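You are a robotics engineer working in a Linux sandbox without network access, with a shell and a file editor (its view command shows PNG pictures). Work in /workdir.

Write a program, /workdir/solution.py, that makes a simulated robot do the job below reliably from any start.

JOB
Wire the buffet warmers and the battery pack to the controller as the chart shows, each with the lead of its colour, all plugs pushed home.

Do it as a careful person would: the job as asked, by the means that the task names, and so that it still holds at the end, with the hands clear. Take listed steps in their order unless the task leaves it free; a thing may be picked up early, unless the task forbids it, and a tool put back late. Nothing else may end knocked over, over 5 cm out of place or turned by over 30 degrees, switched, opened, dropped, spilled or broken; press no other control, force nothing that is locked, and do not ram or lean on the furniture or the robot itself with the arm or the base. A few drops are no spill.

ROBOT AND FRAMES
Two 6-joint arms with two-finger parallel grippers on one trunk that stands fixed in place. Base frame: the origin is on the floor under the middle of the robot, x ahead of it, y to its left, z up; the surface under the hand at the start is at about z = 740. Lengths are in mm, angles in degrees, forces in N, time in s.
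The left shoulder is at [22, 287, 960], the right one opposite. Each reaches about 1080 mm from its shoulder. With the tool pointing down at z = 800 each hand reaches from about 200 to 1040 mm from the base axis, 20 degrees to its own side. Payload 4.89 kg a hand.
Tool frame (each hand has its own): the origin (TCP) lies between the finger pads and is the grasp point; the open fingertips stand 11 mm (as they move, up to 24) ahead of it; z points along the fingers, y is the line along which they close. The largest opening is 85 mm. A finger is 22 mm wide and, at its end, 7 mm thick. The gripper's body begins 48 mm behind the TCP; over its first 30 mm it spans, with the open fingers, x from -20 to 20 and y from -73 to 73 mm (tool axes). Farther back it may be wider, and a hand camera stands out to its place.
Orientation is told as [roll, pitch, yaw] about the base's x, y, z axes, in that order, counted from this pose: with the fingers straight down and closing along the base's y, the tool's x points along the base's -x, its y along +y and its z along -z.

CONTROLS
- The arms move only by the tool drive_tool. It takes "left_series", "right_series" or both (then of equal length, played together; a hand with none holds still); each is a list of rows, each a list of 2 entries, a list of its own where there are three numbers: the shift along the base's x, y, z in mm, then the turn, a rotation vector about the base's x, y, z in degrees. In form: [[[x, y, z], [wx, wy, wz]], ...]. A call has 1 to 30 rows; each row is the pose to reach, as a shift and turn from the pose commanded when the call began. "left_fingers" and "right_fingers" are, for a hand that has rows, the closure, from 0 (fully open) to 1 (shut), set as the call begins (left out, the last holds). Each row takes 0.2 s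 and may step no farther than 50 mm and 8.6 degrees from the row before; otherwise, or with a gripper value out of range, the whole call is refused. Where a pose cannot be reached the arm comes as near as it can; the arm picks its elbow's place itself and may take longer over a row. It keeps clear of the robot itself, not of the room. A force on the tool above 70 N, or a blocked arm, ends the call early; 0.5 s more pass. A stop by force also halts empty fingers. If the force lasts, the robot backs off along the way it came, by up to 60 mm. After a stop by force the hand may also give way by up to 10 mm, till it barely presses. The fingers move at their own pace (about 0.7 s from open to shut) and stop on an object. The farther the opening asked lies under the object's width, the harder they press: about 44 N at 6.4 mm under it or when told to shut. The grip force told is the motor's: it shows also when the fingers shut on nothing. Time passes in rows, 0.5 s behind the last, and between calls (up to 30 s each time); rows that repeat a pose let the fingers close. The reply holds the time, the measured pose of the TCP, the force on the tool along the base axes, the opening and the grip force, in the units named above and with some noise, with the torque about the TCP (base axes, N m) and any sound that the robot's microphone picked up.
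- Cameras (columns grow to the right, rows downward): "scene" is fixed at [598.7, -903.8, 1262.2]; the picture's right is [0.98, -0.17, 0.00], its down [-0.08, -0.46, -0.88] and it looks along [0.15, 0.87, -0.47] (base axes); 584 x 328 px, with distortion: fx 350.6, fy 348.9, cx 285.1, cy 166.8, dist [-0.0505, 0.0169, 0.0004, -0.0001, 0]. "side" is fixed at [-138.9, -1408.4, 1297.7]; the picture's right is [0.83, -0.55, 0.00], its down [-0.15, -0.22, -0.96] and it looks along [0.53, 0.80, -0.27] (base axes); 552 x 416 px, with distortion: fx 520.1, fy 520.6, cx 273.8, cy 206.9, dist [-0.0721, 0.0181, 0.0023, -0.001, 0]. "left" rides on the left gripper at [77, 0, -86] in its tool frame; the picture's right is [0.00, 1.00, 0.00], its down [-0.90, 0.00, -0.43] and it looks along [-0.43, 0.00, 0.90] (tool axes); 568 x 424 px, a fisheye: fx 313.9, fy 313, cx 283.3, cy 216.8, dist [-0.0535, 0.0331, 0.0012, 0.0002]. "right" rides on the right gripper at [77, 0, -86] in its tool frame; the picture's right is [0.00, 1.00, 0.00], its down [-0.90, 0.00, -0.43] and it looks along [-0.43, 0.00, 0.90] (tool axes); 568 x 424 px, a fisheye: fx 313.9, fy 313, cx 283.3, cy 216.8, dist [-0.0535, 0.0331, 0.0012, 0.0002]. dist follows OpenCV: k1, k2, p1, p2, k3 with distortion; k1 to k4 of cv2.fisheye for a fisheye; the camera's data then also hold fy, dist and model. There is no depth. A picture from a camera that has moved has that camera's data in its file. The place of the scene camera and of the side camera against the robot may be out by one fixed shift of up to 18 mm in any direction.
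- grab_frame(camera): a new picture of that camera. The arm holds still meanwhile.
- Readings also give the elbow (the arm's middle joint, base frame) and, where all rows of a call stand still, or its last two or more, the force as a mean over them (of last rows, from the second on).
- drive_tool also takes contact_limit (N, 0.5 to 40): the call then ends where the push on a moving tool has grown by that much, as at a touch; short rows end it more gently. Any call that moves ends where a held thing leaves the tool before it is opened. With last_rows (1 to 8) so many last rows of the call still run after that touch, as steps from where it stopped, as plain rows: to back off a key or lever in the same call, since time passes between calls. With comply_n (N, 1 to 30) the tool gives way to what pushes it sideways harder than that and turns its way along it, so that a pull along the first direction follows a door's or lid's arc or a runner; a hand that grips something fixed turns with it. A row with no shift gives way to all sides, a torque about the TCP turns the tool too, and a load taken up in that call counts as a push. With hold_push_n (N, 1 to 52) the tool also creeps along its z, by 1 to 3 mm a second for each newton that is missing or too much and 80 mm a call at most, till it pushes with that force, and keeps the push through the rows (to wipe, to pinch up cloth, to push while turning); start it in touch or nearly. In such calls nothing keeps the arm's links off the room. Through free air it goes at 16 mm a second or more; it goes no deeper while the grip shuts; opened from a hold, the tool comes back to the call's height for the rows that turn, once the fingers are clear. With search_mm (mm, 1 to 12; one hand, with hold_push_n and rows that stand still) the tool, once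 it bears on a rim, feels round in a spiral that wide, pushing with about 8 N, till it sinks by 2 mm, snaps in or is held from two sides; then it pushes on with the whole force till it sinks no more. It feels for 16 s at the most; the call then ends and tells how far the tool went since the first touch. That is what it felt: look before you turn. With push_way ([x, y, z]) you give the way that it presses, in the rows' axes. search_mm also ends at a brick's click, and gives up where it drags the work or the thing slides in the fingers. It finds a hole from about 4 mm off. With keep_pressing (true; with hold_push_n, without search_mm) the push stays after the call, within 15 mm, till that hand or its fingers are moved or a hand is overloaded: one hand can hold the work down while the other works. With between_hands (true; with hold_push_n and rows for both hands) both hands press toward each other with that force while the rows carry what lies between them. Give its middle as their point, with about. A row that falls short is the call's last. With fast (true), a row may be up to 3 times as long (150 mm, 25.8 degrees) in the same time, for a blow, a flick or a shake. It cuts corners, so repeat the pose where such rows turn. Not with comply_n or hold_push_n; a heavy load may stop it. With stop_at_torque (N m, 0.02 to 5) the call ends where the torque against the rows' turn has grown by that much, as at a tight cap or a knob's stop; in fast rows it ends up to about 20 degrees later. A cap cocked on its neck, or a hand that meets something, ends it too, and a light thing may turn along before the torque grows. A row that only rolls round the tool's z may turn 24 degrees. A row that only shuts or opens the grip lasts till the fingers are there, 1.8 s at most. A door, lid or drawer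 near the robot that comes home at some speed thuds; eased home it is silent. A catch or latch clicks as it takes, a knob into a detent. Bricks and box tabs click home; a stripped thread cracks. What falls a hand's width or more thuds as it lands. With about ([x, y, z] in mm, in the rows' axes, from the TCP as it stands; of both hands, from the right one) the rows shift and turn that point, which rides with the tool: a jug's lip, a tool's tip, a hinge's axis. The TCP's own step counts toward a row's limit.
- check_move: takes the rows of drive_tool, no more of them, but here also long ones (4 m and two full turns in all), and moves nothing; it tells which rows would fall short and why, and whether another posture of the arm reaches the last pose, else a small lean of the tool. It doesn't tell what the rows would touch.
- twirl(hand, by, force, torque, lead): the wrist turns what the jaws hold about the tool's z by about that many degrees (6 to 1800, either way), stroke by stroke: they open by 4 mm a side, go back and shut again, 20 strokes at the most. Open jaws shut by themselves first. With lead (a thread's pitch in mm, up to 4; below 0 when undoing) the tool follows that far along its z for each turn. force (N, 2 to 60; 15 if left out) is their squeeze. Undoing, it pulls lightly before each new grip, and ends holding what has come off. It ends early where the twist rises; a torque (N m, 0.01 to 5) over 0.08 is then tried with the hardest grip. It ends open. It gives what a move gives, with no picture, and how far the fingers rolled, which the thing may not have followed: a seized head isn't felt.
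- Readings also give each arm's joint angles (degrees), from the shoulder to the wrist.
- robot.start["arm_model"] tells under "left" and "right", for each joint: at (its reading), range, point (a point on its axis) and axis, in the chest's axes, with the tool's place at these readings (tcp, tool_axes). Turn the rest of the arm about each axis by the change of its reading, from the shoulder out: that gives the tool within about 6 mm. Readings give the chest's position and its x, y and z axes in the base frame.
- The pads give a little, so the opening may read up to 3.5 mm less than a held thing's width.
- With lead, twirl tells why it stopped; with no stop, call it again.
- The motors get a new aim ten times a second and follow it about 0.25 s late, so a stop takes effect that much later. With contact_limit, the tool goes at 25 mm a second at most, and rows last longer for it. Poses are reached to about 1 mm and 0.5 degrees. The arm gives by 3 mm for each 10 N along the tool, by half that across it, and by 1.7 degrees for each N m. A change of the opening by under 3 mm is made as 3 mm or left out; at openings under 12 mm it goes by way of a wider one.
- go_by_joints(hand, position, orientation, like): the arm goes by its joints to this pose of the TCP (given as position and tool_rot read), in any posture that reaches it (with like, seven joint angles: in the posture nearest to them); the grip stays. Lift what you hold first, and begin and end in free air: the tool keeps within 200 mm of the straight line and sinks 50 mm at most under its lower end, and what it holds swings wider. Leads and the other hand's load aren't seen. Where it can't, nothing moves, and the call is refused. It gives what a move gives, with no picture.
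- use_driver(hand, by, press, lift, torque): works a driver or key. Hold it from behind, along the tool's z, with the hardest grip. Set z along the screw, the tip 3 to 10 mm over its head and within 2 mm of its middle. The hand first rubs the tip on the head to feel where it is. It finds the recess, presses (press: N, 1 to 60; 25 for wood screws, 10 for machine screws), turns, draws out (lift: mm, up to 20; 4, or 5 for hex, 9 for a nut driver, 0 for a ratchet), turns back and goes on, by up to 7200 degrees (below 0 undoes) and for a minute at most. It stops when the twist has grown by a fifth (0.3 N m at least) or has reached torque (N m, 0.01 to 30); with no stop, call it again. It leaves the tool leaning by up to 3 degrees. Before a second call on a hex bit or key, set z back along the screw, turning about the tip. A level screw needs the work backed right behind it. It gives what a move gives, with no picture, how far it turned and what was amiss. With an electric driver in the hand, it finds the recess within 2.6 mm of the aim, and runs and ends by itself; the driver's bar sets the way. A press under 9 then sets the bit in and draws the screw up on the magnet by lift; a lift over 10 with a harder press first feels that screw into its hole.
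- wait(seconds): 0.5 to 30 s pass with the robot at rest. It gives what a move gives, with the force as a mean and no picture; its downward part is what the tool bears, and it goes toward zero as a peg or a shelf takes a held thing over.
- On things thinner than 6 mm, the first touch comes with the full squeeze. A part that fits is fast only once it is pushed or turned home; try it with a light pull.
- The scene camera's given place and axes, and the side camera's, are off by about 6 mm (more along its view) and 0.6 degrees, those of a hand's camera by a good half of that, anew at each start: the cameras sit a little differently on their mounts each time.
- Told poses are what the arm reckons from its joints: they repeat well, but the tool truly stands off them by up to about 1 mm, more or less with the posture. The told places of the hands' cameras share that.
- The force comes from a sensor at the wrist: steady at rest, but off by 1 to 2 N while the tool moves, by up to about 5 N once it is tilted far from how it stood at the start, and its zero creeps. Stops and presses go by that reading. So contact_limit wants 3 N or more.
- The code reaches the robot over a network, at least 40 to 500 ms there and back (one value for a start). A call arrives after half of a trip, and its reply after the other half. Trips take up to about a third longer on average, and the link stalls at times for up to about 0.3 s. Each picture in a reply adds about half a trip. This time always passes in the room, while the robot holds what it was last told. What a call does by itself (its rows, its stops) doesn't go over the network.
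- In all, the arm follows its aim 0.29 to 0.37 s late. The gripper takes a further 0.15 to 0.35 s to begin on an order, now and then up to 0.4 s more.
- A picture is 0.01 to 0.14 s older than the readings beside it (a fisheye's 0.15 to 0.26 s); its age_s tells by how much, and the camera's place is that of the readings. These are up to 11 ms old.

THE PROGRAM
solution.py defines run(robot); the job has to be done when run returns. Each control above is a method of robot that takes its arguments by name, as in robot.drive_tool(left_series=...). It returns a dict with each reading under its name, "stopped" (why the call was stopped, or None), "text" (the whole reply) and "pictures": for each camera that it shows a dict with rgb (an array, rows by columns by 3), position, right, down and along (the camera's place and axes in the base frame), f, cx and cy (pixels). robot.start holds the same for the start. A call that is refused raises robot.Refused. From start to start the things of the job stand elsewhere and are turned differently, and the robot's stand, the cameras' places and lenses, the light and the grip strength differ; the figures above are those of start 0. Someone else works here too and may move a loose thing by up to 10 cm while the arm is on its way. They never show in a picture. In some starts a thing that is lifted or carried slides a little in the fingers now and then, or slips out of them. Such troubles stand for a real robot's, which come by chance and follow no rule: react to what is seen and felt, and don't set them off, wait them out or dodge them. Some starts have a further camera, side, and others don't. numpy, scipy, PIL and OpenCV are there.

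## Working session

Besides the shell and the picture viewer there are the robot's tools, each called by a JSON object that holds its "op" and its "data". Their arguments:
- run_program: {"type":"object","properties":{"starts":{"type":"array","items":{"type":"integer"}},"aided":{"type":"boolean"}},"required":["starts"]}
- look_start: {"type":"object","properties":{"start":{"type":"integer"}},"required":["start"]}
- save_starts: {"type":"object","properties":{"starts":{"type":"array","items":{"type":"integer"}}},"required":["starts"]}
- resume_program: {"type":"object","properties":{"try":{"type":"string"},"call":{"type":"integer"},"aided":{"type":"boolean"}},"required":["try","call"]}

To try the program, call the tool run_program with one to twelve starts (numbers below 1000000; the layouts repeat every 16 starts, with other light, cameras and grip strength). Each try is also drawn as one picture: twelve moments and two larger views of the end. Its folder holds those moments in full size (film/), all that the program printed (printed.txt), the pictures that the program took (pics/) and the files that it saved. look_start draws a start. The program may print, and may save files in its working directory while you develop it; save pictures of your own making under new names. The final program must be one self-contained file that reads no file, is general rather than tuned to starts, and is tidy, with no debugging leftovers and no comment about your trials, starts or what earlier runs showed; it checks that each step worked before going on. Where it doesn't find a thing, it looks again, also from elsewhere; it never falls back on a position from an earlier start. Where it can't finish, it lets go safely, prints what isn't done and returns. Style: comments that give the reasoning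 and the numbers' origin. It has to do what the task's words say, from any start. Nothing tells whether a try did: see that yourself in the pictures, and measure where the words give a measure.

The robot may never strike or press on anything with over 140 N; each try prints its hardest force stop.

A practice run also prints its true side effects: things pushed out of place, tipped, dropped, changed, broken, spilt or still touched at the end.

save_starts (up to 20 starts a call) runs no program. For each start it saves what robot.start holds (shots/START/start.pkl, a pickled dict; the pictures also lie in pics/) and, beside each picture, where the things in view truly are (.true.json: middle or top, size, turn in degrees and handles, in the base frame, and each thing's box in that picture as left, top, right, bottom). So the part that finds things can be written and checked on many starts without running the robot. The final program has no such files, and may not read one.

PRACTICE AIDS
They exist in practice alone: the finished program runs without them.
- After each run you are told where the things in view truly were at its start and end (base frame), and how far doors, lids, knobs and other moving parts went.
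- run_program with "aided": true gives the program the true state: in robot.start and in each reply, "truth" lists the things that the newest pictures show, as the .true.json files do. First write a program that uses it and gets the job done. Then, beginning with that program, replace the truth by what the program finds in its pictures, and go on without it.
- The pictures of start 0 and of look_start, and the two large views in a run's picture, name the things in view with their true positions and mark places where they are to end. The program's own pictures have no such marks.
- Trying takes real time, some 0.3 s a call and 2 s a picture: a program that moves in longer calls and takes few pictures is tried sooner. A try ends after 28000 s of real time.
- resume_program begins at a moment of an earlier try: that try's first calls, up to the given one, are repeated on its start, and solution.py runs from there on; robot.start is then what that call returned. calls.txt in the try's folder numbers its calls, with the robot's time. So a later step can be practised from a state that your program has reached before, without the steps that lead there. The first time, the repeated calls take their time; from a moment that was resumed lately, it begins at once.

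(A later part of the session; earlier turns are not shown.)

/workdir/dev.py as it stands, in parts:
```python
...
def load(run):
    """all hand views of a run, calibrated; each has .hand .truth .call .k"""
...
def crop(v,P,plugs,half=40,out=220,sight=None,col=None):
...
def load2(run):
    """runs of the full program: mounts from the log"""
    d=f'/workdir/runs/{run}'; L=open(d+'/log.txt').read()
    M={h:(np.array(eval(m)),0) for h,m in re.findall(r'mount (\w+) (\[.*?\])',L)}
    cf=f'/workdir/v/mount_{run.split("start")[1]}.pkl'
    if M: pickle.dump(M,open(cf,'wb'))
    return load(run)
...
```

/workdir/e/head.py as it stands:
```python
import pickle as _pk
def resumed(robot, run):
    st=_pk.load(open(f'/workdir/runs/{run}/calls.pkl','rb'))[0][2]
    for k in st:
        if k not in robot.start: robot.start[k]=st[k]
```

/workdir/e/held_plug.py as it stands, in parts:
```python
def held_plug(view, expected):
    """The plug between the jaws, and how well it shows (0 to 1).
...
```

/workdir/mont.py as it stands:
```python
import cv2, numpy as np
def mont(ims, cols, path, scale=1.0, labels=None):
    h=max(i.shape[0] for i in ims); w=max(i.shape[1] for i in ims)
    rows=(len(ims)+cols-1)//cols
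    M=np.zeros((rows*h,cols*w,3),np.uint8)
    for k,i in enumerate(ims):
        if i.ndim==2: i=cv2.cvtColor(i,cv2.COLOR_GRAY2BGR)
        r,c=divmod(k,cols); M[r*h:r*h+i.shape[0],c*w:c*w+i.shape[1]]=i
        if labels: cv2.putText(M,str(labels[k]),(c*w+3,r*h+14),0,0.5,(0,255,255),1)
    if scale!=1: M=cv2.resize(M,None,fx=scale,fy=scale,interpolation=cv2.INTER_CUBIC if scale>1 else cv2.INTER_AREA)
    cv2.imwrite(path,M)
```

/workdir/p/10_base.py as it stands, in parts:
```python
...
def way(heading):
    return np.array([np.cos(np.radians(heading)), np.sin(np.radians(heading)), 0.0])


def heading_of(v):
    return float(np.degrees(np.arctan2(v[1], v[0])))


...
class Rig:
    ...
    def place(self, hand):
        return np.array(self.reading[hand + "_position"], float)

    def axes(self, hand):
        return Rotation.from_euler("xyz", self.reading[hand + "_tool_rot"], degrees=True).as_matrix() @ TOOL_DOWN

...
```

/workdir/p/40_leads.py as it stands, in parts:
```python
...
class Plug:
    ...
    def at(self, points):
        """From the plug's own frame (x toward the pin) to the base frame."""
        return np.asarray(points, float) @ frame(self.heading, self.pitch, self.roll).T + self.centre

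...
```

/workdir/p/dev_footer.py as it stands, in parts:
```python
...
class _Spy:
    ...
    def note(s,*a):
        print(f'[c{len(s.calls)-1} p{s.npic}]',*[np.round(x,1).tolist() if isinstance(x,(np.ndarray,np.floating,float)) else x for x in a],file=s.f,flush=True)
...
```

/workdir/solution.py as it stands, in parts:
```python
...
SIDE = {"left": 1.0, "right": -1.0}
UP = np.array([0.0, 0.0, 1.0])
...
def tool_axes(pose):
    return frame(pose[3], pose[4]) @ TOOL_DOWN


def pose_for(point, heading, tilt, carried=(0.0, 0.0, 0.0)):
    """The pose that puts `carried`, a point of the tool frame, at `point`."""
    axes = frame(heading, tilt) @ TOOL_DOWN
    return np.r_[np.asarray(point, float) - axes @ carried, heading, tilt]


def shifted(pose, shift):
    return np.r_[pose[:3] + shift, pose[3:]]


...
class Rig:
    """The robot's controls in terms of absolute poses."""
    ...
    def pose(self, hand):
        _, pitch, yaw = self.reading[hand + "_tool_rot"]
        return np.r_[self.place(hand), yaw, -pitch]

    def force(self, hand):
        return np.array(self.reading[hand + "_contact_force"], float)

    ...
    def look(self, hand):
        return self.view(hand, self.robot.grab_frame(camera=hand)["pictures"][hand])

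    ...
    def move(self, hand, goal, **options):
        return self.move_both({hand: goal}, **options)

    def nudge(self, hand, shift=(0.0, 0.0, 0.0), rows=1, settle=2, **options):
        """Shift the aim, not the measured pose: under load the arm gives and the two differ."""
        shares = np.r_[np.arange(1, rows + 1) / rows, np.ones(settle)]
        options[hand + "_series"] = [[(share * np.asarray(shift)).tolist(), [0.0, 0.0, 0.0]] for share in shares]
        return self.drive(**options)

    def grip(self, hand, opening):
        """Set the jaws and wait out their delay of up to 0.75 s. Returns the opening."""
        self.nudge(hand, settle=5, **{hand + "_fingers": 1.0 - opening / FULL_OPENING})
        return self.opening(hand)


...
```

```bash
cd /workdir && cat e/held_plug.py; python3 ins.py 015_start0 015_start2 015_start19 | cut -c1-190
```

```text
def held_plug(view, expected):
    """The plug between the jaws, and how well it shows (0 to 1).

    The jaws fix all but its pitch and its place along and across the fingers. The
    camera, behind and above, sees the pitch as the body's length, and the place but
    for the depth; a slide is taken to have gone downward.
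    """
    left, scale = view.tool[:, 1], view.scale(expected.centre)
    upward = unit(np.cross(expected.centre - view.place, left))
    steps = np.arange(-34.0, 26.0, 0.25), np.arange(-6.0, 6.1, 0.25)
    window = expected.centre + steps[0][:, None, None] * upward + steps[1][:, None] * left
    if expected.colour == "white":      # lighter than the table, and than the dark boxes that it goes to
        seen = view.sample(np.float32(view.rgb.min(2)), window)
        lit = np.median(seen[abs(steps[0]) < 6][:, abs(steps[1]) < 3])
        dark = np.percentile(seen, 15)
        seen = np.clip((seen - dark) / max(lit - dark, 20.0) * 2 - 0.5, 0, 1)
    else:
        seen = view.sample(np.float32(colour_labels(view.rgb, 20 * scale) == COLOURS.index(expected.colour)), window)
    ball = unit(corners((-1, 0, 1), (-1, 0, 1), (-1, 0, 1)))
    parts = [(PLUG_CORE[:, None] + EDGE_RADIUS * ball).reshape(-1, 3)]
    parts += [np.vstack([(x, 0, 0) + r * ball for x, r in stations])
              for stations in (SLEEVE, ((-SLEEVE_END, CABLE_RADIUS), (-50.0, CABLE_RADIUS)))]
    along = np.cross(left, upward)

    def unlike(plug):
        drawn = np.zeros(seen.shape, np.uint8)
        for part in parts:
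            rays = plug.at(part) - view.place
            flat = view.place - expected.centre + rays * (((expected.centre - view.place) @ along) / (rays @ along))[:, None]
            cells = np.c_[flat @ left - steps[1][0], flat @ upward - steps[0][0]] / 0.25
            cv2.fillConvexPoly(drawn, cv2.convexHull(np.int32(np.round(cells))), 1)
        return abs(drawn - seen).sum() / drawn.sum()

    best = np.zeros(2)
    for grid in (corners(np.arange(-10, 8.1, 1.5), np.arange(-36, 37, 6)), corners(np.arange(-1.2, 1.3, 0.3), np.arange(-5, 5.1, 1))):
        trials = [Plug(expected.colour, expected.centre + rise * UP, expected.heading, expected.pitch + pitch) for rise, pitch in best + grid]
        faults = np.array([unlike(trial) for trial in trials])
        k = np.argmin(faults + abs(best + grid)[:, 1] / 600)
        best = best + grid[k]
    held_plug.seen = seen  # note
    return trials[k], 1.0 - faults[k]
015_start0
50 red r cont F T fit z,p,r [747.1   0.1   2.5] true z 747.0 747.0 inhand [-1.9  0.6 20.2] [-0.7  0.  20.1] pre z 782.0 lean 13.7 [0.5, 0.5, 0.5] [-16.9, -1.3, 1.2]
73 red l warm F T fit z,p,r [748.8   0.3 -24.4] true z 749.0 751.0 inhand [-0.9  0.2 17.9] [-0.9 -0.  17.8] pre z 784.0 lean 12.8 [3.2, -0.3, -1.3] [-14.3, -4.2, -2.0]
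128 whi r cont F T fit z,p,r [748.    0.   -4.2] true z 747.0 747.0 inhand [-1.2  0.3 23.1] [-0.9  0.3 23.2] pre z 782.0 lean 26.4 [0.5, -0.2, 0.4] [-15.1, -2.9, 1.3]
166 whi r batt F T fit z,p,r [748.3  -1.9   9.5] true z 747.0 747.0 inhand [ 0.6 -0.5 19.6] [ 0.9  0.2 19.1] pre z 783.0 lean 13.4 [2.9, 0.1, 0.1] [-15.9, -2.9, 0.9]
204 gre r cont F T fit z,p,r [746.1   0.1  -3.4] true z 747.0 747.0 inhand [-1.2  0.6 20.9] [-0.3  0.  20.7] pre z 782.0 lean 16.4 [1.5, 0.5, 0.0] [-21.3, -2.3, 1.7]
242 gre r warm F T fit z,p,r [746.2   0.6  -3.8] true z 747.0 747.0 inhand [-0.6 -0.  20.3] [ 0.4 -0.3 20.3] pre z 782.0 lean 15.1 [1.3, 0.4, 0.1] [-19.2, -1.4, 2.8]
280 blu l cont F T fit z,p,r [747.2  -0.   -5.8] true z 747.0 747.0 inhand [-0.3  0.1 20.4] [-0.9  0.2 20.9] pre z 781.0 lean 15.3 [2.2, 0.3, 0.2] [-10.9, 0.1, 2.3]
343 blu l warm F F fit z,p,r [756.1 -31.4  40.3] true z 757.0 752.0 inhand [-6.1  0.1 20.1] [-6.2  0.5 20.5] pre z 780.0 lean 26.1 [-8.6, -0.5, -2.7] [0.8, -1.1, -3.1]
350 blu l warm T T fit z,p,r [756.1 -31.4  40.3] true z 757.0 752.0 inhand [-6.1  0.1 20.1] [-5.8 -0.2 20.1] pre z 780.0 lean 25.8 [5.7, -1.8, 0.2] [-3.5, -0.9, 1.3]
387 yel r warm F T fit z,p,r [747.3  -3.1   2.8] true z 747.0 747.0 inhand [ 0.8 -0.6 22.2] [ 1.4 -0.2 21.9] pre z 782.0 lean 22.8 [1.9, 0.6, 0.7] [-17.7, 1.8, 2.5]
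409 yel r cont F T fit z,p,r [747.5   1.8   1.4] true z 747.0 747.0 inhand [-0.1  0.3 20.5] [-0.4  0.2 21. ] pre z 781.0 lean 16.8 [0.7, 0.6, 0.4] [-22.7, -1.8, 1.8]
015_start2
47 blu l cont F T fit z,p,r [746.1  -0.1  -2.3] true z 747.0 747.0 inhand [-1.8  0.5 20.4] [-2.8  0.1 20.6] pre z 782.0 lean 15.1 [1.8, -0.1, -0.1] [-20.9, 2.5, 2.4]
69 blu l warm F T fit z,p,r [746.1   1.9   3.5] true z 747.0 747.0 inhand [-0.5 -0.6 20.1] [-1.6  0.4 20.1] pre z 782.0 lean 17.4 [2.6, -0.3, -0.1] [-18.4, 1.0, 1.8]
142 red l cont F F fit z,p,r [747.5  -3.1   0. ] true z 748.0 750.0 inhand [-7.3 -0.2 21.5] [-7.2 -0.5 21.2] pre z 785.0 lean 22.9 [-3.8, -0.8, -0.3] [0.5, 0.6, -2.0]
149 red l cont T F fit z,p,r [747.5  -3.1   0. ] true z 748.0 750.0 inhand [-7.3 -0.2 21.5] [-7.1  0.2 21.6] pre z 785.0 lean 23.1 [15.8, 0.6, -0.4] [-3.5, 1.3, 2.4]
189 gre l cont F T fit z,p,r [745.8   2.4   1. ] true z 747.0 747.0 inhand [-2.1 -0.7 20.5] [-2.2 -0.9 20.4] pre z 782.0 lean 17.8 [2.4, -0.9, -0.2] [-13.4, -1.3, 0.7]
211 gre r warm F T fit z,p,r [747.3  -2.   -3.1] true z 747.0 747.0 inhand [-1.8  0.  20.2] [-2.1  0.2 20.7] pre z 782.0 lean 14.2 [-0.6, -0.2, 0.3] [-18.3, -1.8, 3.7]
270 whi r cont F F fit z,p,r [748.2  -1.5  -6. ] true z 747.0 747.0 inhand [ 0.3  0.3 20.2] [ 1.1 -0.3 21.7] pre z 778.0 lean 18.8 [-5.1, -0.5, 0.1] [-0.8, -0.9, 1.2]
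277 whi r cont T T fit z,p,r [748.2  -1.5  -6. ] true z 747.0 747.0 inhand [ 0.3  0.3 20.2] [ 1.6 -0.7 22.2] pre z 777.0 lean 18.5 [2.1, -1.5, 4.8] [-5.0, -0.1, 3.1]
316 whi r batt F T fit z,p,r [748.3  -1.2  -1.1] true z 747.0 747.0 inhand [-0.7 -0.2 19.9] [-1.5  0.3 20.2] pre z 780.0 lean 15.4 [-0.5, -0.1, 1.9] [-17.2, 0.7, 8.2]
355 yel r warm F T fit z,p,r [746.2  -0.6  -3.2] true z 747.0 747.0 inhand [-2.1 -0.2 20.7] [-1.5 -0.2 20.2] pre z 782.0 lean 14.5 [1.8, 0.2, -0.5] [-16.8, -1.6, 2.4]
377 yel l cont F F fit z,p,r [752.  -14.7   1.7] true z 752.0 752.0 inhand [-1.3  0.3 19.2] [-2.2 -0.3 19.5] pre z 781.0 lean 14.4 [-6.6, 0.1, 2.4] [2.1, 0.4, 3.4]
384 yel l cont T F fit z,p,r [752.  -14.7   1.7] true z 752.0 752.0 inhand [-1.3  0.3 19.2] [-1.6 -0.3 20.1] pre z 780.0 lean 14.7 [11.8, 4.1, 6.1] [-2.8, 1.2, 1.5]
411 yel l cont F T fit z,p,r [747.8   2.5 -11.5] true z 747.0 747.0 inhand [-0.9 -0.3 19.3] [-0.4 -0.4 19. ] pre z 782.0 lean 13.2 [2.7, -0.4, -0.3] [-15.5, 0.9, 1.3]
449 red l warm F T fit z,p,r [745.8   3.2   4.9] true z 747.0 747.0 inhand [-0.7 -0.4 20.6] [-2.3  0.  20.7] pre z 782.0 lean 18.8 [7.5, -0.4, -0.4] [-6.8, -2.8, 0.6]
472 red l cont F T fit z,p,r [746.3   5.4  -0.5] true z 749.0 749.0 inhand [-2.4  0.6 19.2] [-2.4 -0.1 19.3] pre z 783.0 lean 13.9 [1.7, -0.4, -2.5] [-11.2, 0.0, -3.3]
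015_start19
51 blu l cont F T fit z,p,r [746.5  -0.7  -5.5] true z 747.0 747.0 inhand [-0.3  0.8 20.1] [-0.8  0.3 20.5] pre z 782.0 lean 14.4 [2.9, 0.6, 0.0] [-15.6, 3.3, 2.3]
73 blu l warm F T fit z,p,r [746.3   0.3  -0.3] true z 747.0 747.0 inhand [-1.6 -0.3 21.1] [-2.   0.1 21.3] pre z 782.0 lean 14.7 [2.0, -0.1, 0.2] [-18.8, -0.2, 3.9]
110 red r cont F T fit z,p,r [746.8   1.7   4.1] true z 747.0 747.0 inhand [-0.6 -0.1 21. ] [-0.5 -0.4 20.6] pre z 783.0 lean 16.5 [2.2, 0.5, 0.4] [-16.2, -3.7, 1.5]
133 red l warm F T fit z,p,r [746.7  -1.   -4.3] true z 747.0 747.0 inhand [-1.9 -0.7 20.8] [-1.6 -0.  21.3] pre z 782.0 lean 14.5 [1.3, 0.1, 0.1] [-19.2, 0.3, 3.4]
171 whi r batt F T fit z,p,r [747.2   3.6   1.5] true z 747.0 747.0 inhand [-1.8  0.6 21.7] [-1.7  0.2 21.7] pre z 782.0 lean 18.2 [0.2, -0.1, -0.1] [-17.7, -0.9, 2.9]
193 whi r cont F T fit z,p,r [747.9  -0.8   2.6] true z 747.0 747.0 inhand [-1.1  0.6 20.9] [-0.8  0.5 20.6] pre z 782.0 lean 14.1 [3.1, -1.0, 0.1] [-16.1, -6.1, 2.4]
229 gre r cont F T fit z,p,r [747.2  -0.2  -1.5] true z 747.0 747.0 inhand [ 0.   0.5 20.6] [-0.4 -0.  20.4] pre z 782.0 lean 14.7 [-0.2, -0.3, 0.1] [-17.6, -2.9, 3.9]
251 gre r warm F T fit z,p,r [746.4   0.2  -1.4] true z 747.0 747.0 inhand [-1.2  0.  20.8] [-0.9 -0.3 20.6] pre z 782.0 lean 14.5 [2.3, 0.0, 0.3] [-17.9, -4.0, 2.6]
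289 yel l cont F T fit z,p,r [747.2  -0.4  -3. ] true z 747.0 747.0 inhand [-5.2  0.7 23.5] [-6.4 -0.7 23. ] pre z 783.0 lean 21.7 [13.4, -0.9, -0.2] [-12.2, -0.4, -0.6]
317 yel r warm F T fit z,p,r [751.4 -12.1   5.2] true z 751.0 751.0 inhand [-0.9  0.2 22.9] [-0.9  0.7 22.3] pre z 782.0 lean 24.6 [0.5, -0.4, 1.7] [-16.5, -4.2, 2.8]
{'name': 'red plug', 'centre': [820.0, 75.0, 782.0], 'size': [14.0, 14.0, 50.0], 'yaw': 73.0, 'tilt': 90, 'foot_top_z': [775.0, 789.0]}
```

```bash
cd /workdir && cat > t21.py <<'E'
from dev import *
exec(open('e/held_plug.py').read())
def cases(runs):
  for run in runs:
    V,c,rig=load2(run); L=open(f'runs/{run}/log.txt').read().splitlines()
    for l in L:
        m=re.match(r'\[c(\d+) p(\d+)\] (\w+) (.*)',l)
        if not m: continue
        k=int(m[1])
        if m[3]=='PLAN': col=m[4].split()[0]; hand=m[4].split()[5]
        if m[3]=='PUSHED':
            v=V[int(m[2])-1]; kp=v.call+2; X=c[kp][2]; rig.reading=X
            t=min([t for t in X['truth'] if t['name']==col+' plug'],key=lambda t:np.linalg.norm(t['centre']-rig.place(hand)))
            inh=[]
            for j in (kp-3,kp-1,kp):
                rig.reading=c[j][2]; T=[u for u in c[j][2]['truth'] if u['name']==col+' plug' and np.linalg.norm(u['centre']-rig.place(hand))<40]
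                if T: inh.append((T[0]['centre']-rig.place(hand))@rig.axes(hand))
            inh=np.mean(inh,0)*(1,0,1); hd=heading_of(-v.tool[:,0])
            yield run,k,col,v,Plug(col,v.tcp+v.tool@inh+0.5*way(hd),hd,t['tilt']-90)
if __name__=='__main__':
  ims=[]
  for run,k,col,v,T in cases(['015_start0','015_start2','015_start19']):
    p,q=held_plug(v,Plug(col,T.centre,T.heading))
    print(run,k,col,'true pitch',T.pitch,'est rise %.1f pitch %.0f q %.2f'%(p.centre[2]-T.centre[2],p.pitch,q),'tip err %.1f'%(p.at((26,0,0))[2]-T.at((26,0,0))[2]))
    ims.append(crop(v,T.centre,[p],half=32,out=170))
  mont(ims,9,'v/a.png',1.0)
E
python3 t21.py
```

```text
015_start0 50 red true pitch 0 est rise -1.0 pitch 0 q 0.92 tip err -1.0
015_start0 73 red true pitch 0 est rise -0.4 pitch 0 q 0.92 tip err -0.4
015_start0 128 white true pitch 0 est rise 9.2 pitch 34 q 0.60 tip err 23.7
015_start0 166 white true pitch 0 est rise -0.7 pitch 1 q 0.77 tip err -0.2
015_start0 204 green true pitch 0 est rise -1.3 pitch 2 q 0.90 tip err -0.4
015_start0 242 green true pitch 0 est rise -0.4 pitch 0 q 0.92 tip err -0.4
015_start0 280 blue true pitch 0 est rise -1.6 pitch -1 q 0.87 tip err -2.1
015_start0 343 blue true pitch 12 est rise -0.7 pitch 8 q 0.90 tip err -2.5
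015_start0 350 blue true pitch 10 est rise -0.7 pitch 7 q 0.89 tip err -2.0
015_start0 387 yellow true pitch 0 est rise -1.0 pitch 0 q 0.85 tip err -1.0
015_start0 409 yellow true pitch 0 est rise -1.6 pitch 3 q 0.81 tip err -0.2
015_start2 47 blue true pitch 0 est rise -3.4 pitch 0 q 0.86 tip err -3.4
015_start2 69 blue true pitch 0 est rise -1.9 pitch -1 q 0.91 tip err -2.4
015_start2 142 red true pitch -7 est rise -11.2 pitch -1 q 0.60 tip err -8.5
015_start2 149 red true pitch -7 est rise -11.2 pitch -10 q 0.64 tip err -12.5
015_start2 189 green true pitch 2 est rise -3.4 pitch 7 q 0.85 tip err -1.1
015_start2 211 green true pitch 0 est rise 0.2 pitch 2 q 0.87 tip err 1.1
015_start2 270 white true pitch 2 est rise 5.3 pitch 22 q 0.48 tip err 14.1
015_start2 277 white true pitch 1 est rise 6.5 pitch 11 q 0.46 tip err 11.0
015_start2 316 white true pitch 1 est rise -0.7 pitch 13 q 0.60 tip err 4.7
015_start2 355 yellow true pitch 3 est rise 0.5 pitch 1 q 0.84 tip err -0.4
015_start2 377 yellow true pitch 0 est rise -3.1 pitch 1 q 0.79 tip err -2.6
015_start2 384 yellow true pitch -1 est rise -3.1 pitch 0 q 0.81 tip err -2.6
015_start2 411 yellow true pitch 1 est rise -2.8 pitch 0 q 0.83 tip err -3.3
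015_start2 449 red true pitch 0 est rise -2.2 pitch 3 q 0.93 tip err -0.8
015_start2 472 red true pitch 3 est rise -2.2 pitch 0 q 0.89 tip err -3.6
015_start19 51 blue true pitch 0 est rise -2.5 pitch 0 q 0.90 tip err -2.5
015_start19 73 blue true pitch 0 est rise -1.9 pitch 0 q 0.92 tip err -1.9
015_start19 110 red true pitch 0 est rise -1.9 pitch 3 q 0.89 tip err -0.5
015_start19 133 red true pitch 0 est rise -1.3 pitch 3 q 0.90 tip err 0.1
015_start19 171 white true pitch 0 est rise 0.2 pitch 2 q 0.79 tip err 1.1
015_start19 193 white true pitch 0 est rise 0.8 pitch 9 q 0.55 tip err 4.9
015_start19 229 green true pitch 0 est rise -1.3 pitch 0 q 0.95 tip err -1.3
015_start19 251 green true pitch 0 est rise -0.1 pitch 0 q 0.92 tip err -0.1
015_start19 289 yellow true pitch 0 est rise 0.5 pitch 12 q 0.85 tip err 5.9
015_start19 317 yellow true pitch -2 est rise -0.7 pitch 0 q 0.87 tip err 0.2
```

View /workdir/v/a.png

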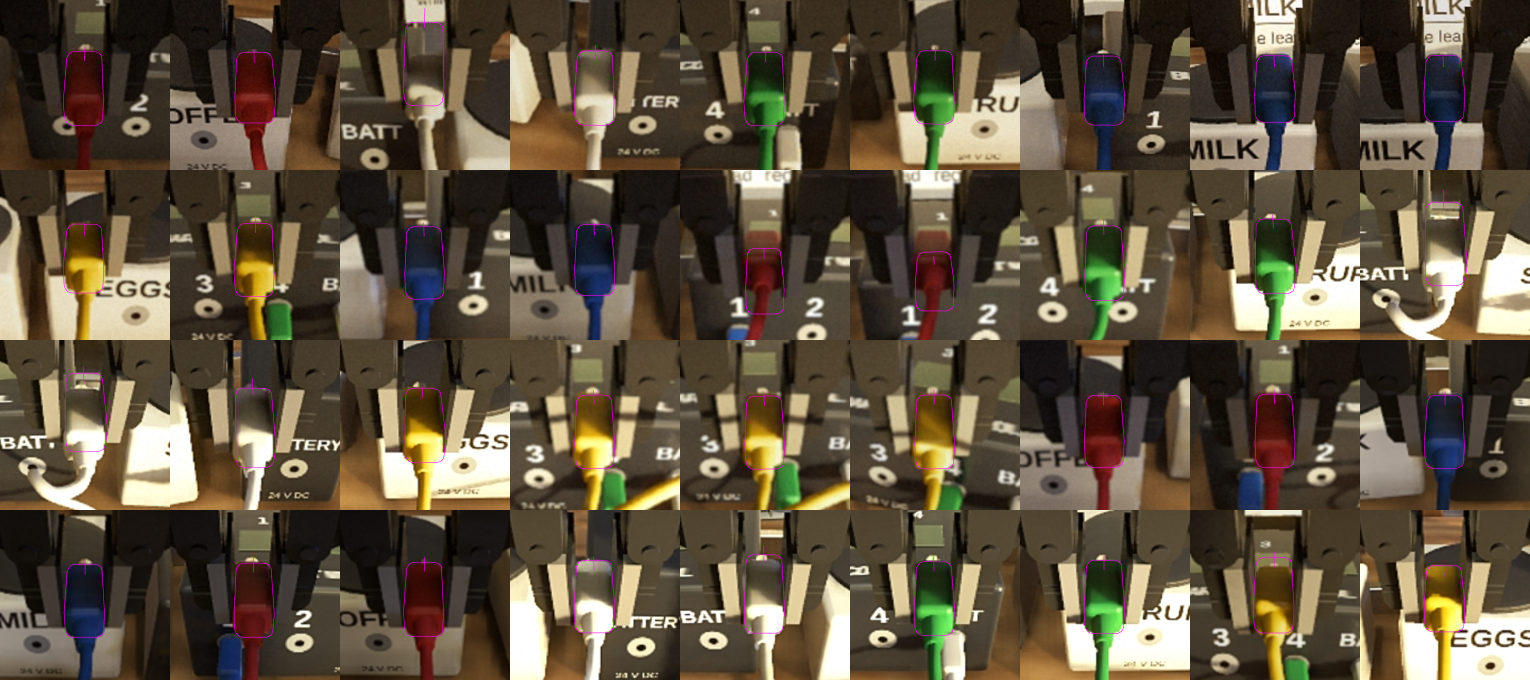

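```bash
cd /workdir && grep -h ' T (' runs/01[34]_start0/log.txt | cut -c1-420
```

```text
[c37 p0] T (0, 0, 0, 0) 4.6:-0 5.1:-0 6.0:-1 6.7:-2 7.8:-3 8.1:-4 9.1:-5 9.5:-7 10.3:-8 10.6:-10 11.3:-12 12.2:-11 13.7:-11 14.5:-11SNAP 15.3:-12 15.3:-15 15.6:-18 16.2:-19 16.3:-21 16.3:-24 [16.3  0.8  0.6 -0.1 -0.8][-24.1  -2.2   3.2] 16.3:-21 16.3:-17 16.2:-12 16.2:-8 16.1:0 16.0:3 15.9:8 15.0:10 13.3:11 12.3:11 7.1:1POP 5.9:0 4.0:1 2.8:1 -0.5:0
[c46 p0] T (1.5, 0, 0, 0) 5.6:0 7.5:-1 9.2:-5 10.9:-8 12.1:-12 15.1:-11SNAP [15.1 -0.6  0.2 -0.2 -0.2][-11.1  -5.7   3.6] 3.8:0POP
[c56 p0] T (-1.5, 0, 0, 0) 5.0:-0 6.7:-1 9.1:-4 10.4:-8 11.8:-12 14.0:-11 16.2:-13SNAP [16.2  2.2  0.4  0.  -0.3][-12.7   1.1   1.5] 6.1:7
[c65 p0] T (2.5, 0, 0, 0) 2.4:-1 2.6:-11 2.8:-17 8.3:-10 10.4:-11 12.3:-14SNAP [12.3 -3.   0.4 -0.2 -0.7][-13.5  -6.4   3.3] 7.0:8
[c75 p0] T (-2.5, 0, 0, 0) 1.5:-0 2.9:-3 3.1:-14 3.7:-18 6.5:-16 8.5:-18 8.6:-25 [ 8.6  6.  -0.6  0.9 -1.5][-25.   -1.9   3.3] 7.7:2
[c84 p0] T (0, 1.5, 0, 0) 5.6:-1 8.0:-4 8.1:-10 8.2:-16 10.2:-17 10.3:-28 [10.3 -1.3  1.7 -0.6 -1.2][-28.   -2.3   3.3] 8.6:0
[c96 p0] T (0, -1.5, 0, 0) 4.8:-0 7.5:0 9.7:-0 11.6:-3 13.0:-6 13.9:-12 14.9:-16 17.0:-19 17.2:-26 [17.2  0.6 -0.9  0.3 -1.5][-25.8  -3.8   1.3] 10.0:9
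[c108 p0] T (0, 2.5, 0, 0) 1.0:-4 3.0:-6 4.9:-7 7.2:-7 9.9:-7 11.8:-7 15.0:-8 15.1:-13 18.5:-12SNAP [18.5  2.  -4.1  0.  -0.9][-11.9   2.   -9.6] 5.0:4
[c121 p0] T (0, -2.5, 0, 0) 3.5:-4 5.1:-6 7.6:-7 10.0:-7 12.7:-7 14.7:-7 16.8:-8 17.4:-14 19.2:-16 19.4:-26 [19.4  2.7  1.8 -0.2 -1. ][-25.5  -2.7  -7.4] 9.7:6
[c135 p0] T (0, 3.5, 0, 0) 2.3:-4 4.3:-6 6.0:-7 8.4:-7 11.1:-7 13.7:-8 16.1:-7 18.1:-9 19.4:-14 19.6:-18 19.8:-28 [19.8  2.9 -0.7 -0.2 -1.4][-27.6  -0.3  -5.8] 10.5:4
[c148 p0] T (-3.5, 0, 0, 0) 3.1:-2 5.2:-5 6.7:-7 9.5:-7 11.8:-7 14.6:-7 17.0:-8 18.8:-10 19.3:-16 19.7:-24 [19.7  3.4  2.5  0.1 -0.8][-23.8  -0.4  -8.3] 8.7:4
[c161 p0] T (0, 0, 8, 0) 3.2:-5 5.2:-7 7.0:-9 9.8:-7 11.9:-8 14.8:-8 16.3:-11 18.3:-12 18.4:-19 18.5:-25 [18.2  3.2  1.  -0.8 -0.6][-25.3  -0.4  -5.9] 9.9:4
[c174 p0] T (0, 0, 0, 8) 0.8:-6 2.9:-7 4.3:-9 7.0:-10 8.9:-10 10.6:-10 13.5:-10 14.4:-16 15.9:-21 16.3:-27 [18.8  2.1  2.8  0.4 -1.2][-26.7  -3.9  -2.4] 8.2:8
```

```bash
cd /workdir && cat > t22.py <<'E'
import json,glob,numpy as np
for s in range(16):
    T={}
    for f in glob.glob(f'shots/{s}/**/*.true.json',recursive=True)+glob.glob(f'shots/{s+16}/**/*.true.json',recursive=True):
        J=json.load(open(f)); J=J if isinstance(J,list) else J.get('things',J.get('truth'))
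        for t in J:
            if 'plug' not in t['name'] and 'lead' not in t['name']: T.setdefault(t['name'],t)
    print(s,*[f"{n[:6]} {t['centre'][0]-60:.0f} {t['yaw']+90:.0f}" for n,t in sorted(T.items(),key=lambda kv:-kv[1]['centre'][1]) if 'centre' in t],sep=' | ')
E
python3 t22.py
```

```text
0 | batter 837 11
1 | batter 825 5
2 | milk w 900 0
3 | syrup  810 3
4 | batter 802 3
5 | coffee 807 -2
6
7 | egg wa 876 2
8 | egg wa 823 2
9 | egg wa 798 -15
10 | batter 782 -2
11 | milk w 900 0
12 | egg wa 811 -5
13 | coffee 817 -4
14
15 | egg wa 864 -4
```

```bash
cd /workdir && python3 -c "
import pickle,glob
for f in sorted(glob.glob('v/boxes_*.pkl'),key=lambda f:int(f.split('start')[1][:-4])%16):
    B=pickle.load(open(f,'rb')); m=max(b[1][0] for b in B)
    print(int(f.split('start')[1][:-4])%16,round(m),*[f'{b[0][:4]} {b[1][0]-m:.0f} {b[2]:.0f}' for b in B],sep=' | ')
"
```

```text
0 | 900 | warm -44 16 | warm -0 0 | cont 0 0 | warm -41 1 | warm -41 -5 | batt -61 12
2 | 899 | warm -55 7 | warm -1 -0 | cont -0 0 | warm 0 -0 | warm -49 2 | batt -63 -12
3 | 850 | warm -30 3 | warm -29 8 | cont -28 0 | warm -40 3 | warm -0 -0 | batt 0 0
5 | 849 | warm -43 -2 | warm -16 0 | cont 0 0 | warm -44 -7 | warm -27 -5 | batt -35 -12
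6 | 900 | warm -29 5 | warm -24 4 | cont 0 -0 | warm -0 -0 | warm -22 4 | batt -1 1
8 | 850 | warm -16 1 | warm -28 9 | cont -24 -0 | warm -16 -0 | warm -27 2 | batt 0 1
11 | 899 | warm 0 0 | warm -1 -0 | cont -1 -0 | warm -39 5 | warm -1 -0 | batt -37 -0
13 | 850 | warm -33 -4 | warm 0 -0 | cont -0 0 | warm -23 5 | warm -68 -2 | batt -64 5
14 | 899 | warm -35 4 | warm 0 -0 | cont -0 0 | warm -0 0 | warm -31 6 | batt -53 5
15 | 900 | warm -45 15 | warm -33 6 | cont 0 -0 | warm -34 1 | warm -37 -4 | batt -26 -10
```

```bash
cd /workdir && cat > e/4.py <<'E'
def run(robot):
    rig=Rig(robot)
    for h,eye in (('right',(700,-400,950,0,30)),('left',(700,300,950,0,30))):
        rig.move(h,eye,opening=0); L=robot.grab_frame(camera=h)
        T=[t for t in L['truth'] if ('warmer' in t['name'] and 'contr' not in t['name']) or 'batt' in t['name']]
        t=max(T,key=lambda t:SIDE[h]*t['centre'][1]); hd=t['yaw']+90; note(t)
        f=np.r_[t['centre'][:2],782]-60*way(hd)
        p=pose_for(f-20*way(hd),hd,20,(0,0,20)); rig.move(h,shifted(p,UP*120)); rig.move(h,p,step=20); out=[]
        for k in range(20):
            rig.nudge(h,5*way(hd),rows=2,settle=0); out.append(f"{(rig.place(h)-p[:3])@way(hd):.0f}:{rig.force(h)@way(hd):.0f}")
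            if rig.force(h)@way(hd)<-35: break
        note(*out); rig.nudge(h,-40*way(hd),rows=3); rig.move(h,eye); note([u for u in robot.grab_frame(camera=h)['truth'] if u['name']==t['name']])
E
cat p/[0-9]*.py e/4.py p/dev_footer.py > solution.py
```

```text
(no output)
```

{"op": "run_program", "data": {"starts": [0,13], "aided": true}}

```text
start 0: the program ran to its end; ended at 59 s after 44 calls; force stops 1, the hardest at 70 N; side effects: none; picture: runs/017_start0/film.png
truly, at the start (base frame, mm): red lead middle [657.0, -436.0, 743.0]; red plug middle [672.0, -291.0, 747.0], turned 22.0 degrees; red plug middle [712.0, -301.0, 747.0], turned 62.0 degrees; blue lead middle [687.0, 319.0, 743.0]; blue plug middle [707.0, 175.0, 747.0], turned 93.0 degrees; blue plug middle [747.0, 187.0, 747.0], turned 97.0 degrees; yellow lead middle [814.0, 118.0, 743.0]; yellow plug middle [805.0, -49.0, 747.0], turned 82.0 degrees; yellow plug middle [847.0, -46.0, 747.0], turned 122.0 degrees; green lead middle [735.0, -79.0, 743.0]; green plug middle [700.0, 31.0, 747.0], turned 132.0 degrees; green plug middle [741.0, 41.0, 747.0], turned 104.0 degrees; white lead middle [770.0, -287.0, 743.0]; white plug middle [772.0, -118.0, 747.0], turned -128.0 degrees; white plug middle [809.0, -138.0, 747.0], turned 40.0 degrees; battery pack middle [897.0, -487.0, 791.0], turned -79.0 degrees
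truly, at the end (base frame, mm): red lead middle [657.0, -436.0, 743.0]; red plug middle [672.0, -291.0, 747.0], turned 22.0 degrees; red plug middle [712.0, -301.0, 747.0], turned 62.0 degrees; blue lead middle [687.0, 319.0, 743.0]; blue plug middle [707.0, 175.0, 747.0], turned 93.0 degrees; blue plug middle [747.0, 187.0, 747.0], turned 97.0 degrees; yellow lead middle [814.0, 118.0, 743.0]; yellow plug middle [805.0, -49.0, 747.0], turned 82.0 degrees; yellow plug middle [847.0, -46.0, 747.0], turned 122.0 degrees; green lead middle [735.0, -79.0, 743.0]; green plug middle [700.0, 31.0, 747.0], turned 132.0 degrees; green plug middle [741.0, 41.0, 747.0], turned 104.0 degrees; white lead middle [770.0, -287.0, 743.0]; white plug middle [772.0, -118.0, 747.0], turned -128.0 degrees; white plug middle [809.0, -138.0, 747.0], turned 40.0 degrees; egg warmer middle [919.0, -354.0, 781.0], turned -95.0 degrees

start 13: the program ran to its end; ended at 94 s after 52 calls; force stops 0; side effects: none; picture: runs/017_start13/film.png
truly, at the start (base frame, mm): red lead middle [575.0, -396.0, 734.0]; red plug middle [645.0, -270.0, 748.0], turned -127.0 degrees; red plug middle [678.0, -296.0, 747.0], turned -52.0 degrees; blue lead middle [682.0, 360.0, 744.0]; blue plug middle [666.0, 216.0, 747.0], turned -105.0 degrees; blue plug middle [696.0, 217.0, 751.0], turned 24.0 degrees; yellow lead middle [713.0, 217.0, 743.0]; yellow plug middle [765.0, 59.0, 747.0], turned 84.0 degrees; yellow plug middle [803.0, 76.0, 747.0], turned 126.0 degrees; green lead middle [591.0, -102.0, 742.0]; green plug middle [619.0, 12.0, 747.0], turned -112.0 degrees; green plug middle [657.0, -5.0, 747.0], turned -22.0 degrees; white lead middle [666.0, -211.0,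 743.0]; white plug middle [720.0, -52.0, 747.0], turned 84.0 degrees; white plug middle [758.0, -71.0, 747.0], turned 72.0 degrees; coffee warmer middle [877.0, 329.0, 781.0], turned -94.0 degrees
truly, at the end (base frame, mm): red lead middle [575.0, -396.0, 734.0]; red plug middle [645.0, -270.0, 748.0], turned -127.0 degrees; red plug middle [678.0, -296.0, 747.0], turned -52.0 degrees; blue lead middle [682.0, 360.0, 744.0]; blue plug middle [666.0, 216.0, 747.0], turned -105.0 degrees; blue plug middle [696.0, 217.0, 751.0], turned 24.0 degrees; yellow lead middle [713.0, 217.0, 743.0]; yellow plug middle [765.0, 59.0, 747.0], turned 84.0 degrees; yellow plug middle [803.0, 76.0, 747.0], turned 126.0 degrees; green lead middle [591.0, -102.0, 742.0]; green plug middle [619.0, 12.0, 747.0], turned -112.0 degrees; green plug middle [657.0, -5.0, 747.0], turned -22.0 degrees; white lead middle [666.0, -211.0, 743.0]; white plug middle [720.0, -52.0, 747.0], turned 84.0 degrees; white plug middle [758.0, -71.0, 747.0], turned 72.0 degrees; battery pack middle [846.0, -496.0, 791.0], turned -85.0 degrees
```

```bash
cd /workdir && grep -v '  \. ' runs/017_start*/log.txt | cut -c1-330; grep stopped runs/017_start*/log.txt | cut -c1-300
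```

```text
runs/017_start0/log.txt:[c2 p1] {'name': 'battery pack', 'centre': [897.0, -487.0, 791.0], 'size': [72.0, 120.0, 102.0], 'yaw': -79.0, 'tilt': 0, 'foot_top_z': [740.0, 842.0]}
runs/017_start0/log.txt:[c23 p1] 5:0 9:-7 12:-12 17:-12 22:-12 27:-12 32:-11 36:-13 41:-12 47:-12 51:-14 57:-12 62:-12 67:-12 68:-21 70:-0 70:-18 70:-32 72:-46
runs/017_start0/log.txt:[c26 p2] []
runs/017_start0/log.txt:[c28 p3] {'name': 'coffee warmer', 'centre': [915.0, 345.0, 781.0], 'size': [115.0, 120.0, 82.0], 'yaw': -75.0, 'tilt': 0, 'foot_top_z': [740.0, 822.0]}
runs/017_start0/log.txt:[c41 p3] 5:-0 8:-5 11:-12 17:-13 21:-13 26:-15 31:-15 36:-14 42:-12 43:-23 44:-37
runs/017_start0/log.txt:[c44 p4] []
runs/017_start0/log.txt:[c44 p4] real 98.2 cpu 0.6
runs/017_start13/log.txt:[c2 p1] {'name': 'egg warmer', 'centre': [842.0, -361.0, 781.0], 'size': [115.0, 120.0, 82.0], 'yaw': -92.0, 'tilt': 0, 'foot_top_z': [740.0, 822.0]}
runs/017_start13/log.txt:[c22 p1] 5:1 9:-7 11:-14 16:-13 21:-13 26:-15 31:-14 36:-12 41:-13 47:-12 52:-12 56:-13 61:-14 66:-13 71:-13 76:-14 78:-23 78:-42
runs/017_start13/log.txt:[c25 p2] []
runs/017_start13/log.txt:[c27 p3] {'name': 'battery pack', 'centre': [846.0, -496.0, 791.0], 'size': [72.0, 120.0, 102.0], 'yaw': -85.0, 'tilt': 0, 'foot_top_z': [740.0, 842.0]}
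runs/017_start13/log.txt:[c49 p3] 6:1 6:1 10:1 10:1 14:1 14:0 18:1 18:1 21:1 21:1 26:1 26:1 29:1 29:1 33:1 33:1 37:1 37:1 41:1 41:1
runs/017_start13/log.txt:[c52 p4] [{'name': 'battery pack', 'centre': [846.0, -496.0, 791.0], 'size': [72.0, 120.0, 102.0], 'yaw': -85.0, 'tilt': 0, 'foot_top_z': [740.0, 842.0]}]
runs/017_start13/log.txt:[c52 p4] real 135.7 cpu 0.7
runs/017_start0/log.txt:[c20 p1]   . r [879.9, -489.7, 802.0] [-18.3, 10.7] F [-0.4, 0.3, -0.2] w 0.0 t 25.9 stops so far: 1, the hardest at 70 N stopped in row 2 (right hand): the force on the tool passed its limit at 70 N (the readings are from after the
```

```bash
cd /workdir && cat > e/3.py <<'E'
def run(robot):
    resumed(robot,'015_start0')
    rig=Rig(robot); h='right'; p0=rig.pose(h); X=way(0)
    carried=np.array([-0.3,0,20.3]); c0=p0[:3]+tool_axes(p0)@carried; tip=carried+26*X@tool_axes(p0); c0[1]=25
    def tr():
        t=min([t for t in rig.reading.get('truth',[]) if t['name']=='red plug'],key=lambda t:np.linalg.norm(np.array(t['centre'])-rig.place(h)),default={})
        b=[t for t in rig.reading.get('truth',[]) if 'control' in t['name']]
        return f"{t.get('centre')} t{t.get('tilt')} tip {np.round(rig.place(h)+rig.axes(h)@tip,1)} {rig.pose(h)[3:]} F{rig.force(h).tolist()} My{rig.reading[h+'_wrist_torque'][1]} box {b and (b[0]['centre'][:2],b[0]['yaw'])} s{rig.sounds['snap']} t{rig.reading['t']}"
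    rig.look(h)
    for dy,dz,dt in ((0,-4,0),(0,4,0),(3,-3,0),(0,0,-8),(0,0,8),(0,-4,-9),(0,0,13),(-2,-6,0)):
        p=pose_for(c0+25*X+(0,dy,dz),0.2,p0[4]+dt,tip)
        rig.move(h,p,settle=1); s=rig.sounds['snap']; note('TRIAL',dy,dz,dt)
        rig.nudge(h,20*X,rows=10,contact_limit=22); note(' push',tr())
        if rig.sounds['snap']==s:
            rig.nudge(h,settle=4,hold_push_n=9,push_way=X.tolist(),search_mm=7.0); note(' feel',tr(),rig.reading['stopped'][:60])
            rig.nudge(h,20*X,rows=10,contact_limit=22); note(' push',tr())
        here=rig.place(h)+rig.axes(h)@tip-2*X
        for pitch in (8,-8):
            if rig.sounds['snap']==s:
                rig.move(h,pose_for(here,0.2,p0[4]+dt+pitch,tip),step=1.5,settle=1); note(' turn',pitch,tr())
                rig.nudge(h,20*X,rows=10,contact_limit=22); note(' push',tr())
        if rig.sounds['snap']>s:
            rig.nudge(h,0.15*rig.force(h)*(1,1,0)); rig.grip(h,20)
            t=min([t for t in rig.reading.get('truth',[]) if t['name']=='red plug'],key=lambda t:np.linalg.norm(np.array(t['centre'])-rig.place(h)))
            c0[:2]=t['centre'][0]-16,t['centre'][1]
            rig.move(h,pose_for(c0+16*X,0.2,p0[4],carried),settle=1); rig.grip(h,0)
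        rig.nudge(h,-20*X,rows=7); note(' out',tr())
E
cat p/[0-9]*.py e/head.py e/3.py p/dev_footer.py > solution.py
```

```text
(no output)
```

{"op": "resume_program", "data": {"try": "015_start0", "call": 49, "aided": true}}

```text
start 0: the program crashed; ended at 249 s after 40 calls; force stops 0; side effects: wm red lead b is still touched; picture: runs/018_start0/film.png
truly, at the start (base frame, mm): red lead middle [657.0, -436.0, 743.0]; red plug middle [672.0, -291.0, 747.0], turned 22.0 degrees; red plug middle [712.0, -301.0, 747.0], turned 62.0 degrees; blue lead middle [687.0, 319.0, 743.0]; blue plug middle [707.0, 175.0, 747.0], turned 93.0 degrees; blue plug middle [747.0, 187.0, 747.0], turned 97.0 degrees; yellow lead middle [814.0, 118.0, 743.0]; yellow plug middle [805.0, -49.0, 747.0], turned 82.0 degrees; yellow plug middle [847.0, -46.0, 747.0], turned 122.0 degrees; green lead middle [735.0, -79.0, 743.0]; green plug middle [700.0, 31.0, 747.0], turned 132.0 degrees; green plug middle [741.0, 41.0, 747.0], turned 104.0 degrees; white lead middle [770.0, -287.0, 743.0]; white plug middle [772.0, -118.0, 747.0], turned -128.0 degrees; white plug middle [809.0, -138.0, 747.0], turned 40.0 degrees; battery pack middle [897.0, -487.0, 791.0], turned -79.0 degrees
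truly, at the end (base frame, mm): red lead middle [736.0, 96.0, 771.0]; red plug middle [705.0, 301.0, 749.0], turned -1.0 degrees; red plug middle [882.0, 29.0, 780.0], turned 13.0 degrees; blue lead middle [687.0, 319.0, 743.0]; blue plug middle [707.0, 175.0, 747.0], turned 6.0 degrees; blue plug middle [747.0, 187.0, 747.0], turned 113.0 degrees; yellow lead middle [814.0, 118.0, 743.0]; yellow plug middle [805.0, -49.0, 747.0], turned 82.0 degrees; yellow plug middle [847.0, -46.0, 747.0], turned 122.0 degrees; green lead middle [735.0, -79.0, 743.0]; green plug middle [700.0, 31.0, 747.0], turned -13.0 degrees; green plug middle [741.0, 41.0, 747.0], turned 25.0 degrees; white lead middle [771.0, -287.0, 743.0]; white plug middle [772.0, -118.0, 747.0], turned -138.0 degrees; white plug middle [809.0, -138.0, 747.0], turned 40.0 degrees; warmer controller middle [961.0, -16.0, 784.0], turned -90.0 degrees
Traceback (most recent call last):
  File "solution.py", line 1539, in run
    try: _run(spy)
         ~~~~^^^^^
  File "solution.py", line 1496, in run
    rig.nudge(h,settle=4,hold_push_n=9,push_way=X.tolist(),search_mm=7.0); note(' feel',tr(),rig.reading['stopped'][:60])
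                                                                                             ~~~~~~~~~~~~~~~~~~~~~~^^^^^
TypeError: 'NoneType' object is not subscriptable
```

```bash
cd /workdir && grep -v '  \. ' runs/018_start0/log.txt | cut -d' ' -f3- | cut -c1-230
```

```text
TRIAL 0 -4 0
 push [877.0, 25.0, 781.0] t92 tip [902.7  24.8 780.7] [ 0.  13.6] F[1.4, -1.3, 2.4] My-0.09 box ([961.0, -20.0], -90.0) s0 t124.8
 feel [885.0, 24.0, 782.0] t90 tip [910.6  24.8 780.4] [ 1.2 11.7] F[-0.9, 0.8, -0.6] My-0.02 box ([961.0, -20.0], -90.0) s1 t139.0 stopped in row 5 (right hand): it sank and bears again, or i
 push [885.0, 25.0, 782.0] t89 tip [911.1  25.  780.6] [ 0.9 11.1] F[-1.0, 0.0, 1.0] My-0.04 box ([961.0, -20.0], -90.0) s1 t140.7
 out [865.0, 25.0, 782.0] t90 tip [890.4  25.2 781.6] [ 0.6 13.8] F[0.5, -0.8, -0.4] My0.03 box ([961.0, -20.0], -90.0) s1 t150.4
TRIAL 0 4 0
 push [885.0, 25.0, 783.0] t88 tip [910.1  24.6 782.2] [ 0.1 12.9] F[-10.5, -0.8, -4.3] My0.26 box ([961.0, -20.0], -90.0) s2 t154.7
 out [865.0, 25.0, 783.0] t88 tip [893.3  24.9 785.2] [ 0.1 14.3] F[0.7, -0.3, -0.4] My0.05 box ([961.0, -20.0], -90.0) s2 t164.8
TRIAL 3 -3 0
 push [876.0, 29.0, 775.0] t87 tip [904.7  28.8 777. ] [ 0.2 12.5] F[-0.9, -0.4, -0.2] My-0.04 box ([961.0, -20.0], -90.0) s2 t168.8
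 feel [881.0, 25.0, 784.0] t85 tip [909.4  24.6 784.7] [-0.5 10.5] F[-1.2, 0.2, -0.2] My-0.06 box ([961.0, -20.0], -90.0) s2 t183.1 stopped in row 5 (right hand): it sank and bears again, or i
 push [884.0, 25.0, 784.0] t85 tip [912.3  24.7 784.2] [-0.5 10.1] F[2.5, 0.0, -1.4] My-0.12 box ([961.0, -20.0], -90.0) s2 t184.9
 turn 8 [884.0, 25.0, 780.0] t96 tip [911.4  25.  786.1] [ 0.2 22. ] F[11.7, 3.3, 1.8] My0.28 box ([961.0, -20.0], -90.0) s2 t187.1
 push [884.0, 25.0, 780.0] t95 tip [912.3  25.1 786. ] [ 0.2 21.2] F[1.2, -0.1, 2.2] My0.36 box ([961.0, -20.0], -90.0) s2 t188.9
 turn -8 [884.0, 25.0, 784.0] t84 tip [912.1  24.7 783.3] [0.2 7.5] F[0.8, 1.1, -0.3] My-0.59 box ([961.0, -20.0], -90.0) s2 t190.9
 push [884.0, 25.0, 784.0] t85 tip [912.5  25.  782.6] [0.3 6.2] F[-0.6, 0.6, -1.2] My-0.05 box ([961.0, -20.0], -90.0) s2 t192.7
 out [868.0, 22.0, 784.0] t86 tip [896.5  21.8 782.9] [0.2 7.2] F[10.8, -2.0, -1.1] My-0.12 box ([951.0, -20.0], -87.0) s2 t195.2
TRIAL 0 0 -8
 push [877.0, 29.0, 784.0] t83 tip [905.6  29.3 782.2] [0.3 4.7] F[-15.1, 0.6, 3.2] My0.1 box ([956.0, -16.0], -90.0) s2 t199.5
 feel [880.0, 27.0, 785.0] t83 tip [908.8  27.7 782.1] [0.6 4.2] F[-2.4, 0.4, -0.7] My-0.03 box ([959.0, -17.0], -90.0) s2 t211.4 stopped in row 5 (right hand): it sank and bears again, or i
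 push [882.0, 28.0, 785.0] t83 tip [910.4  28.5 782.1] [0.7 3.6] F[-17.2, -0.3, 2.4] My0.18 box ([960.0, -17.0], -91.0) s2 t213.1
 turn 8 [885.0, 28.0, 781.0] t94 tip [913.2  28.5 783.6] [ 0.3 14.3] F[0.3, 3.8, 1.3] My0.13 box ([960.0, -17.0], -90.0) s3 t215.2
 push [885.0, 28.0, 781.0] t93 tip [913.4  28.4 783.4] [ 0.2 13.7] F[-2.6, 1.3, 0.8] My0.17 box ([960.0, -17.0], -90.0) s3 t216.9
 out [869.0, 24.0, 781.0] t92 tip [895.7  24.3 780.5] [ 0.2 14.5] F[11.6, -2.0, -0.3] My-0.03 box ([950.0, -17.0], -87.0) s3 t227.2
TRIAL 0 0 8
 push [879.0, 31.0, 779.0] t99 tip [905.4  31.5 781.1] [ 0.5 20.4] F[-13.1, 2.0, 0.9] My0.27 box ([957.0, -14.0], -90.0) s3 t231.7
CRASH Traceback (most recent call last):
File "solution.py", line 1539, in run
  try: _run(spy)
       ~~~~^^^^^
File "solution.py", line 1496, in run
  rig.nudge(h,settle=4,hold_push_n=9,push_way=X.tolist(),search_mm=7.0); note(' feel',tr(),rig.reading['stopped'][:60])
                                                                                           ~~~~~~~~~~~~~~~~~~~~~~^^^^^
object is not subscriptable

real 387.8 cpu 0.8
```

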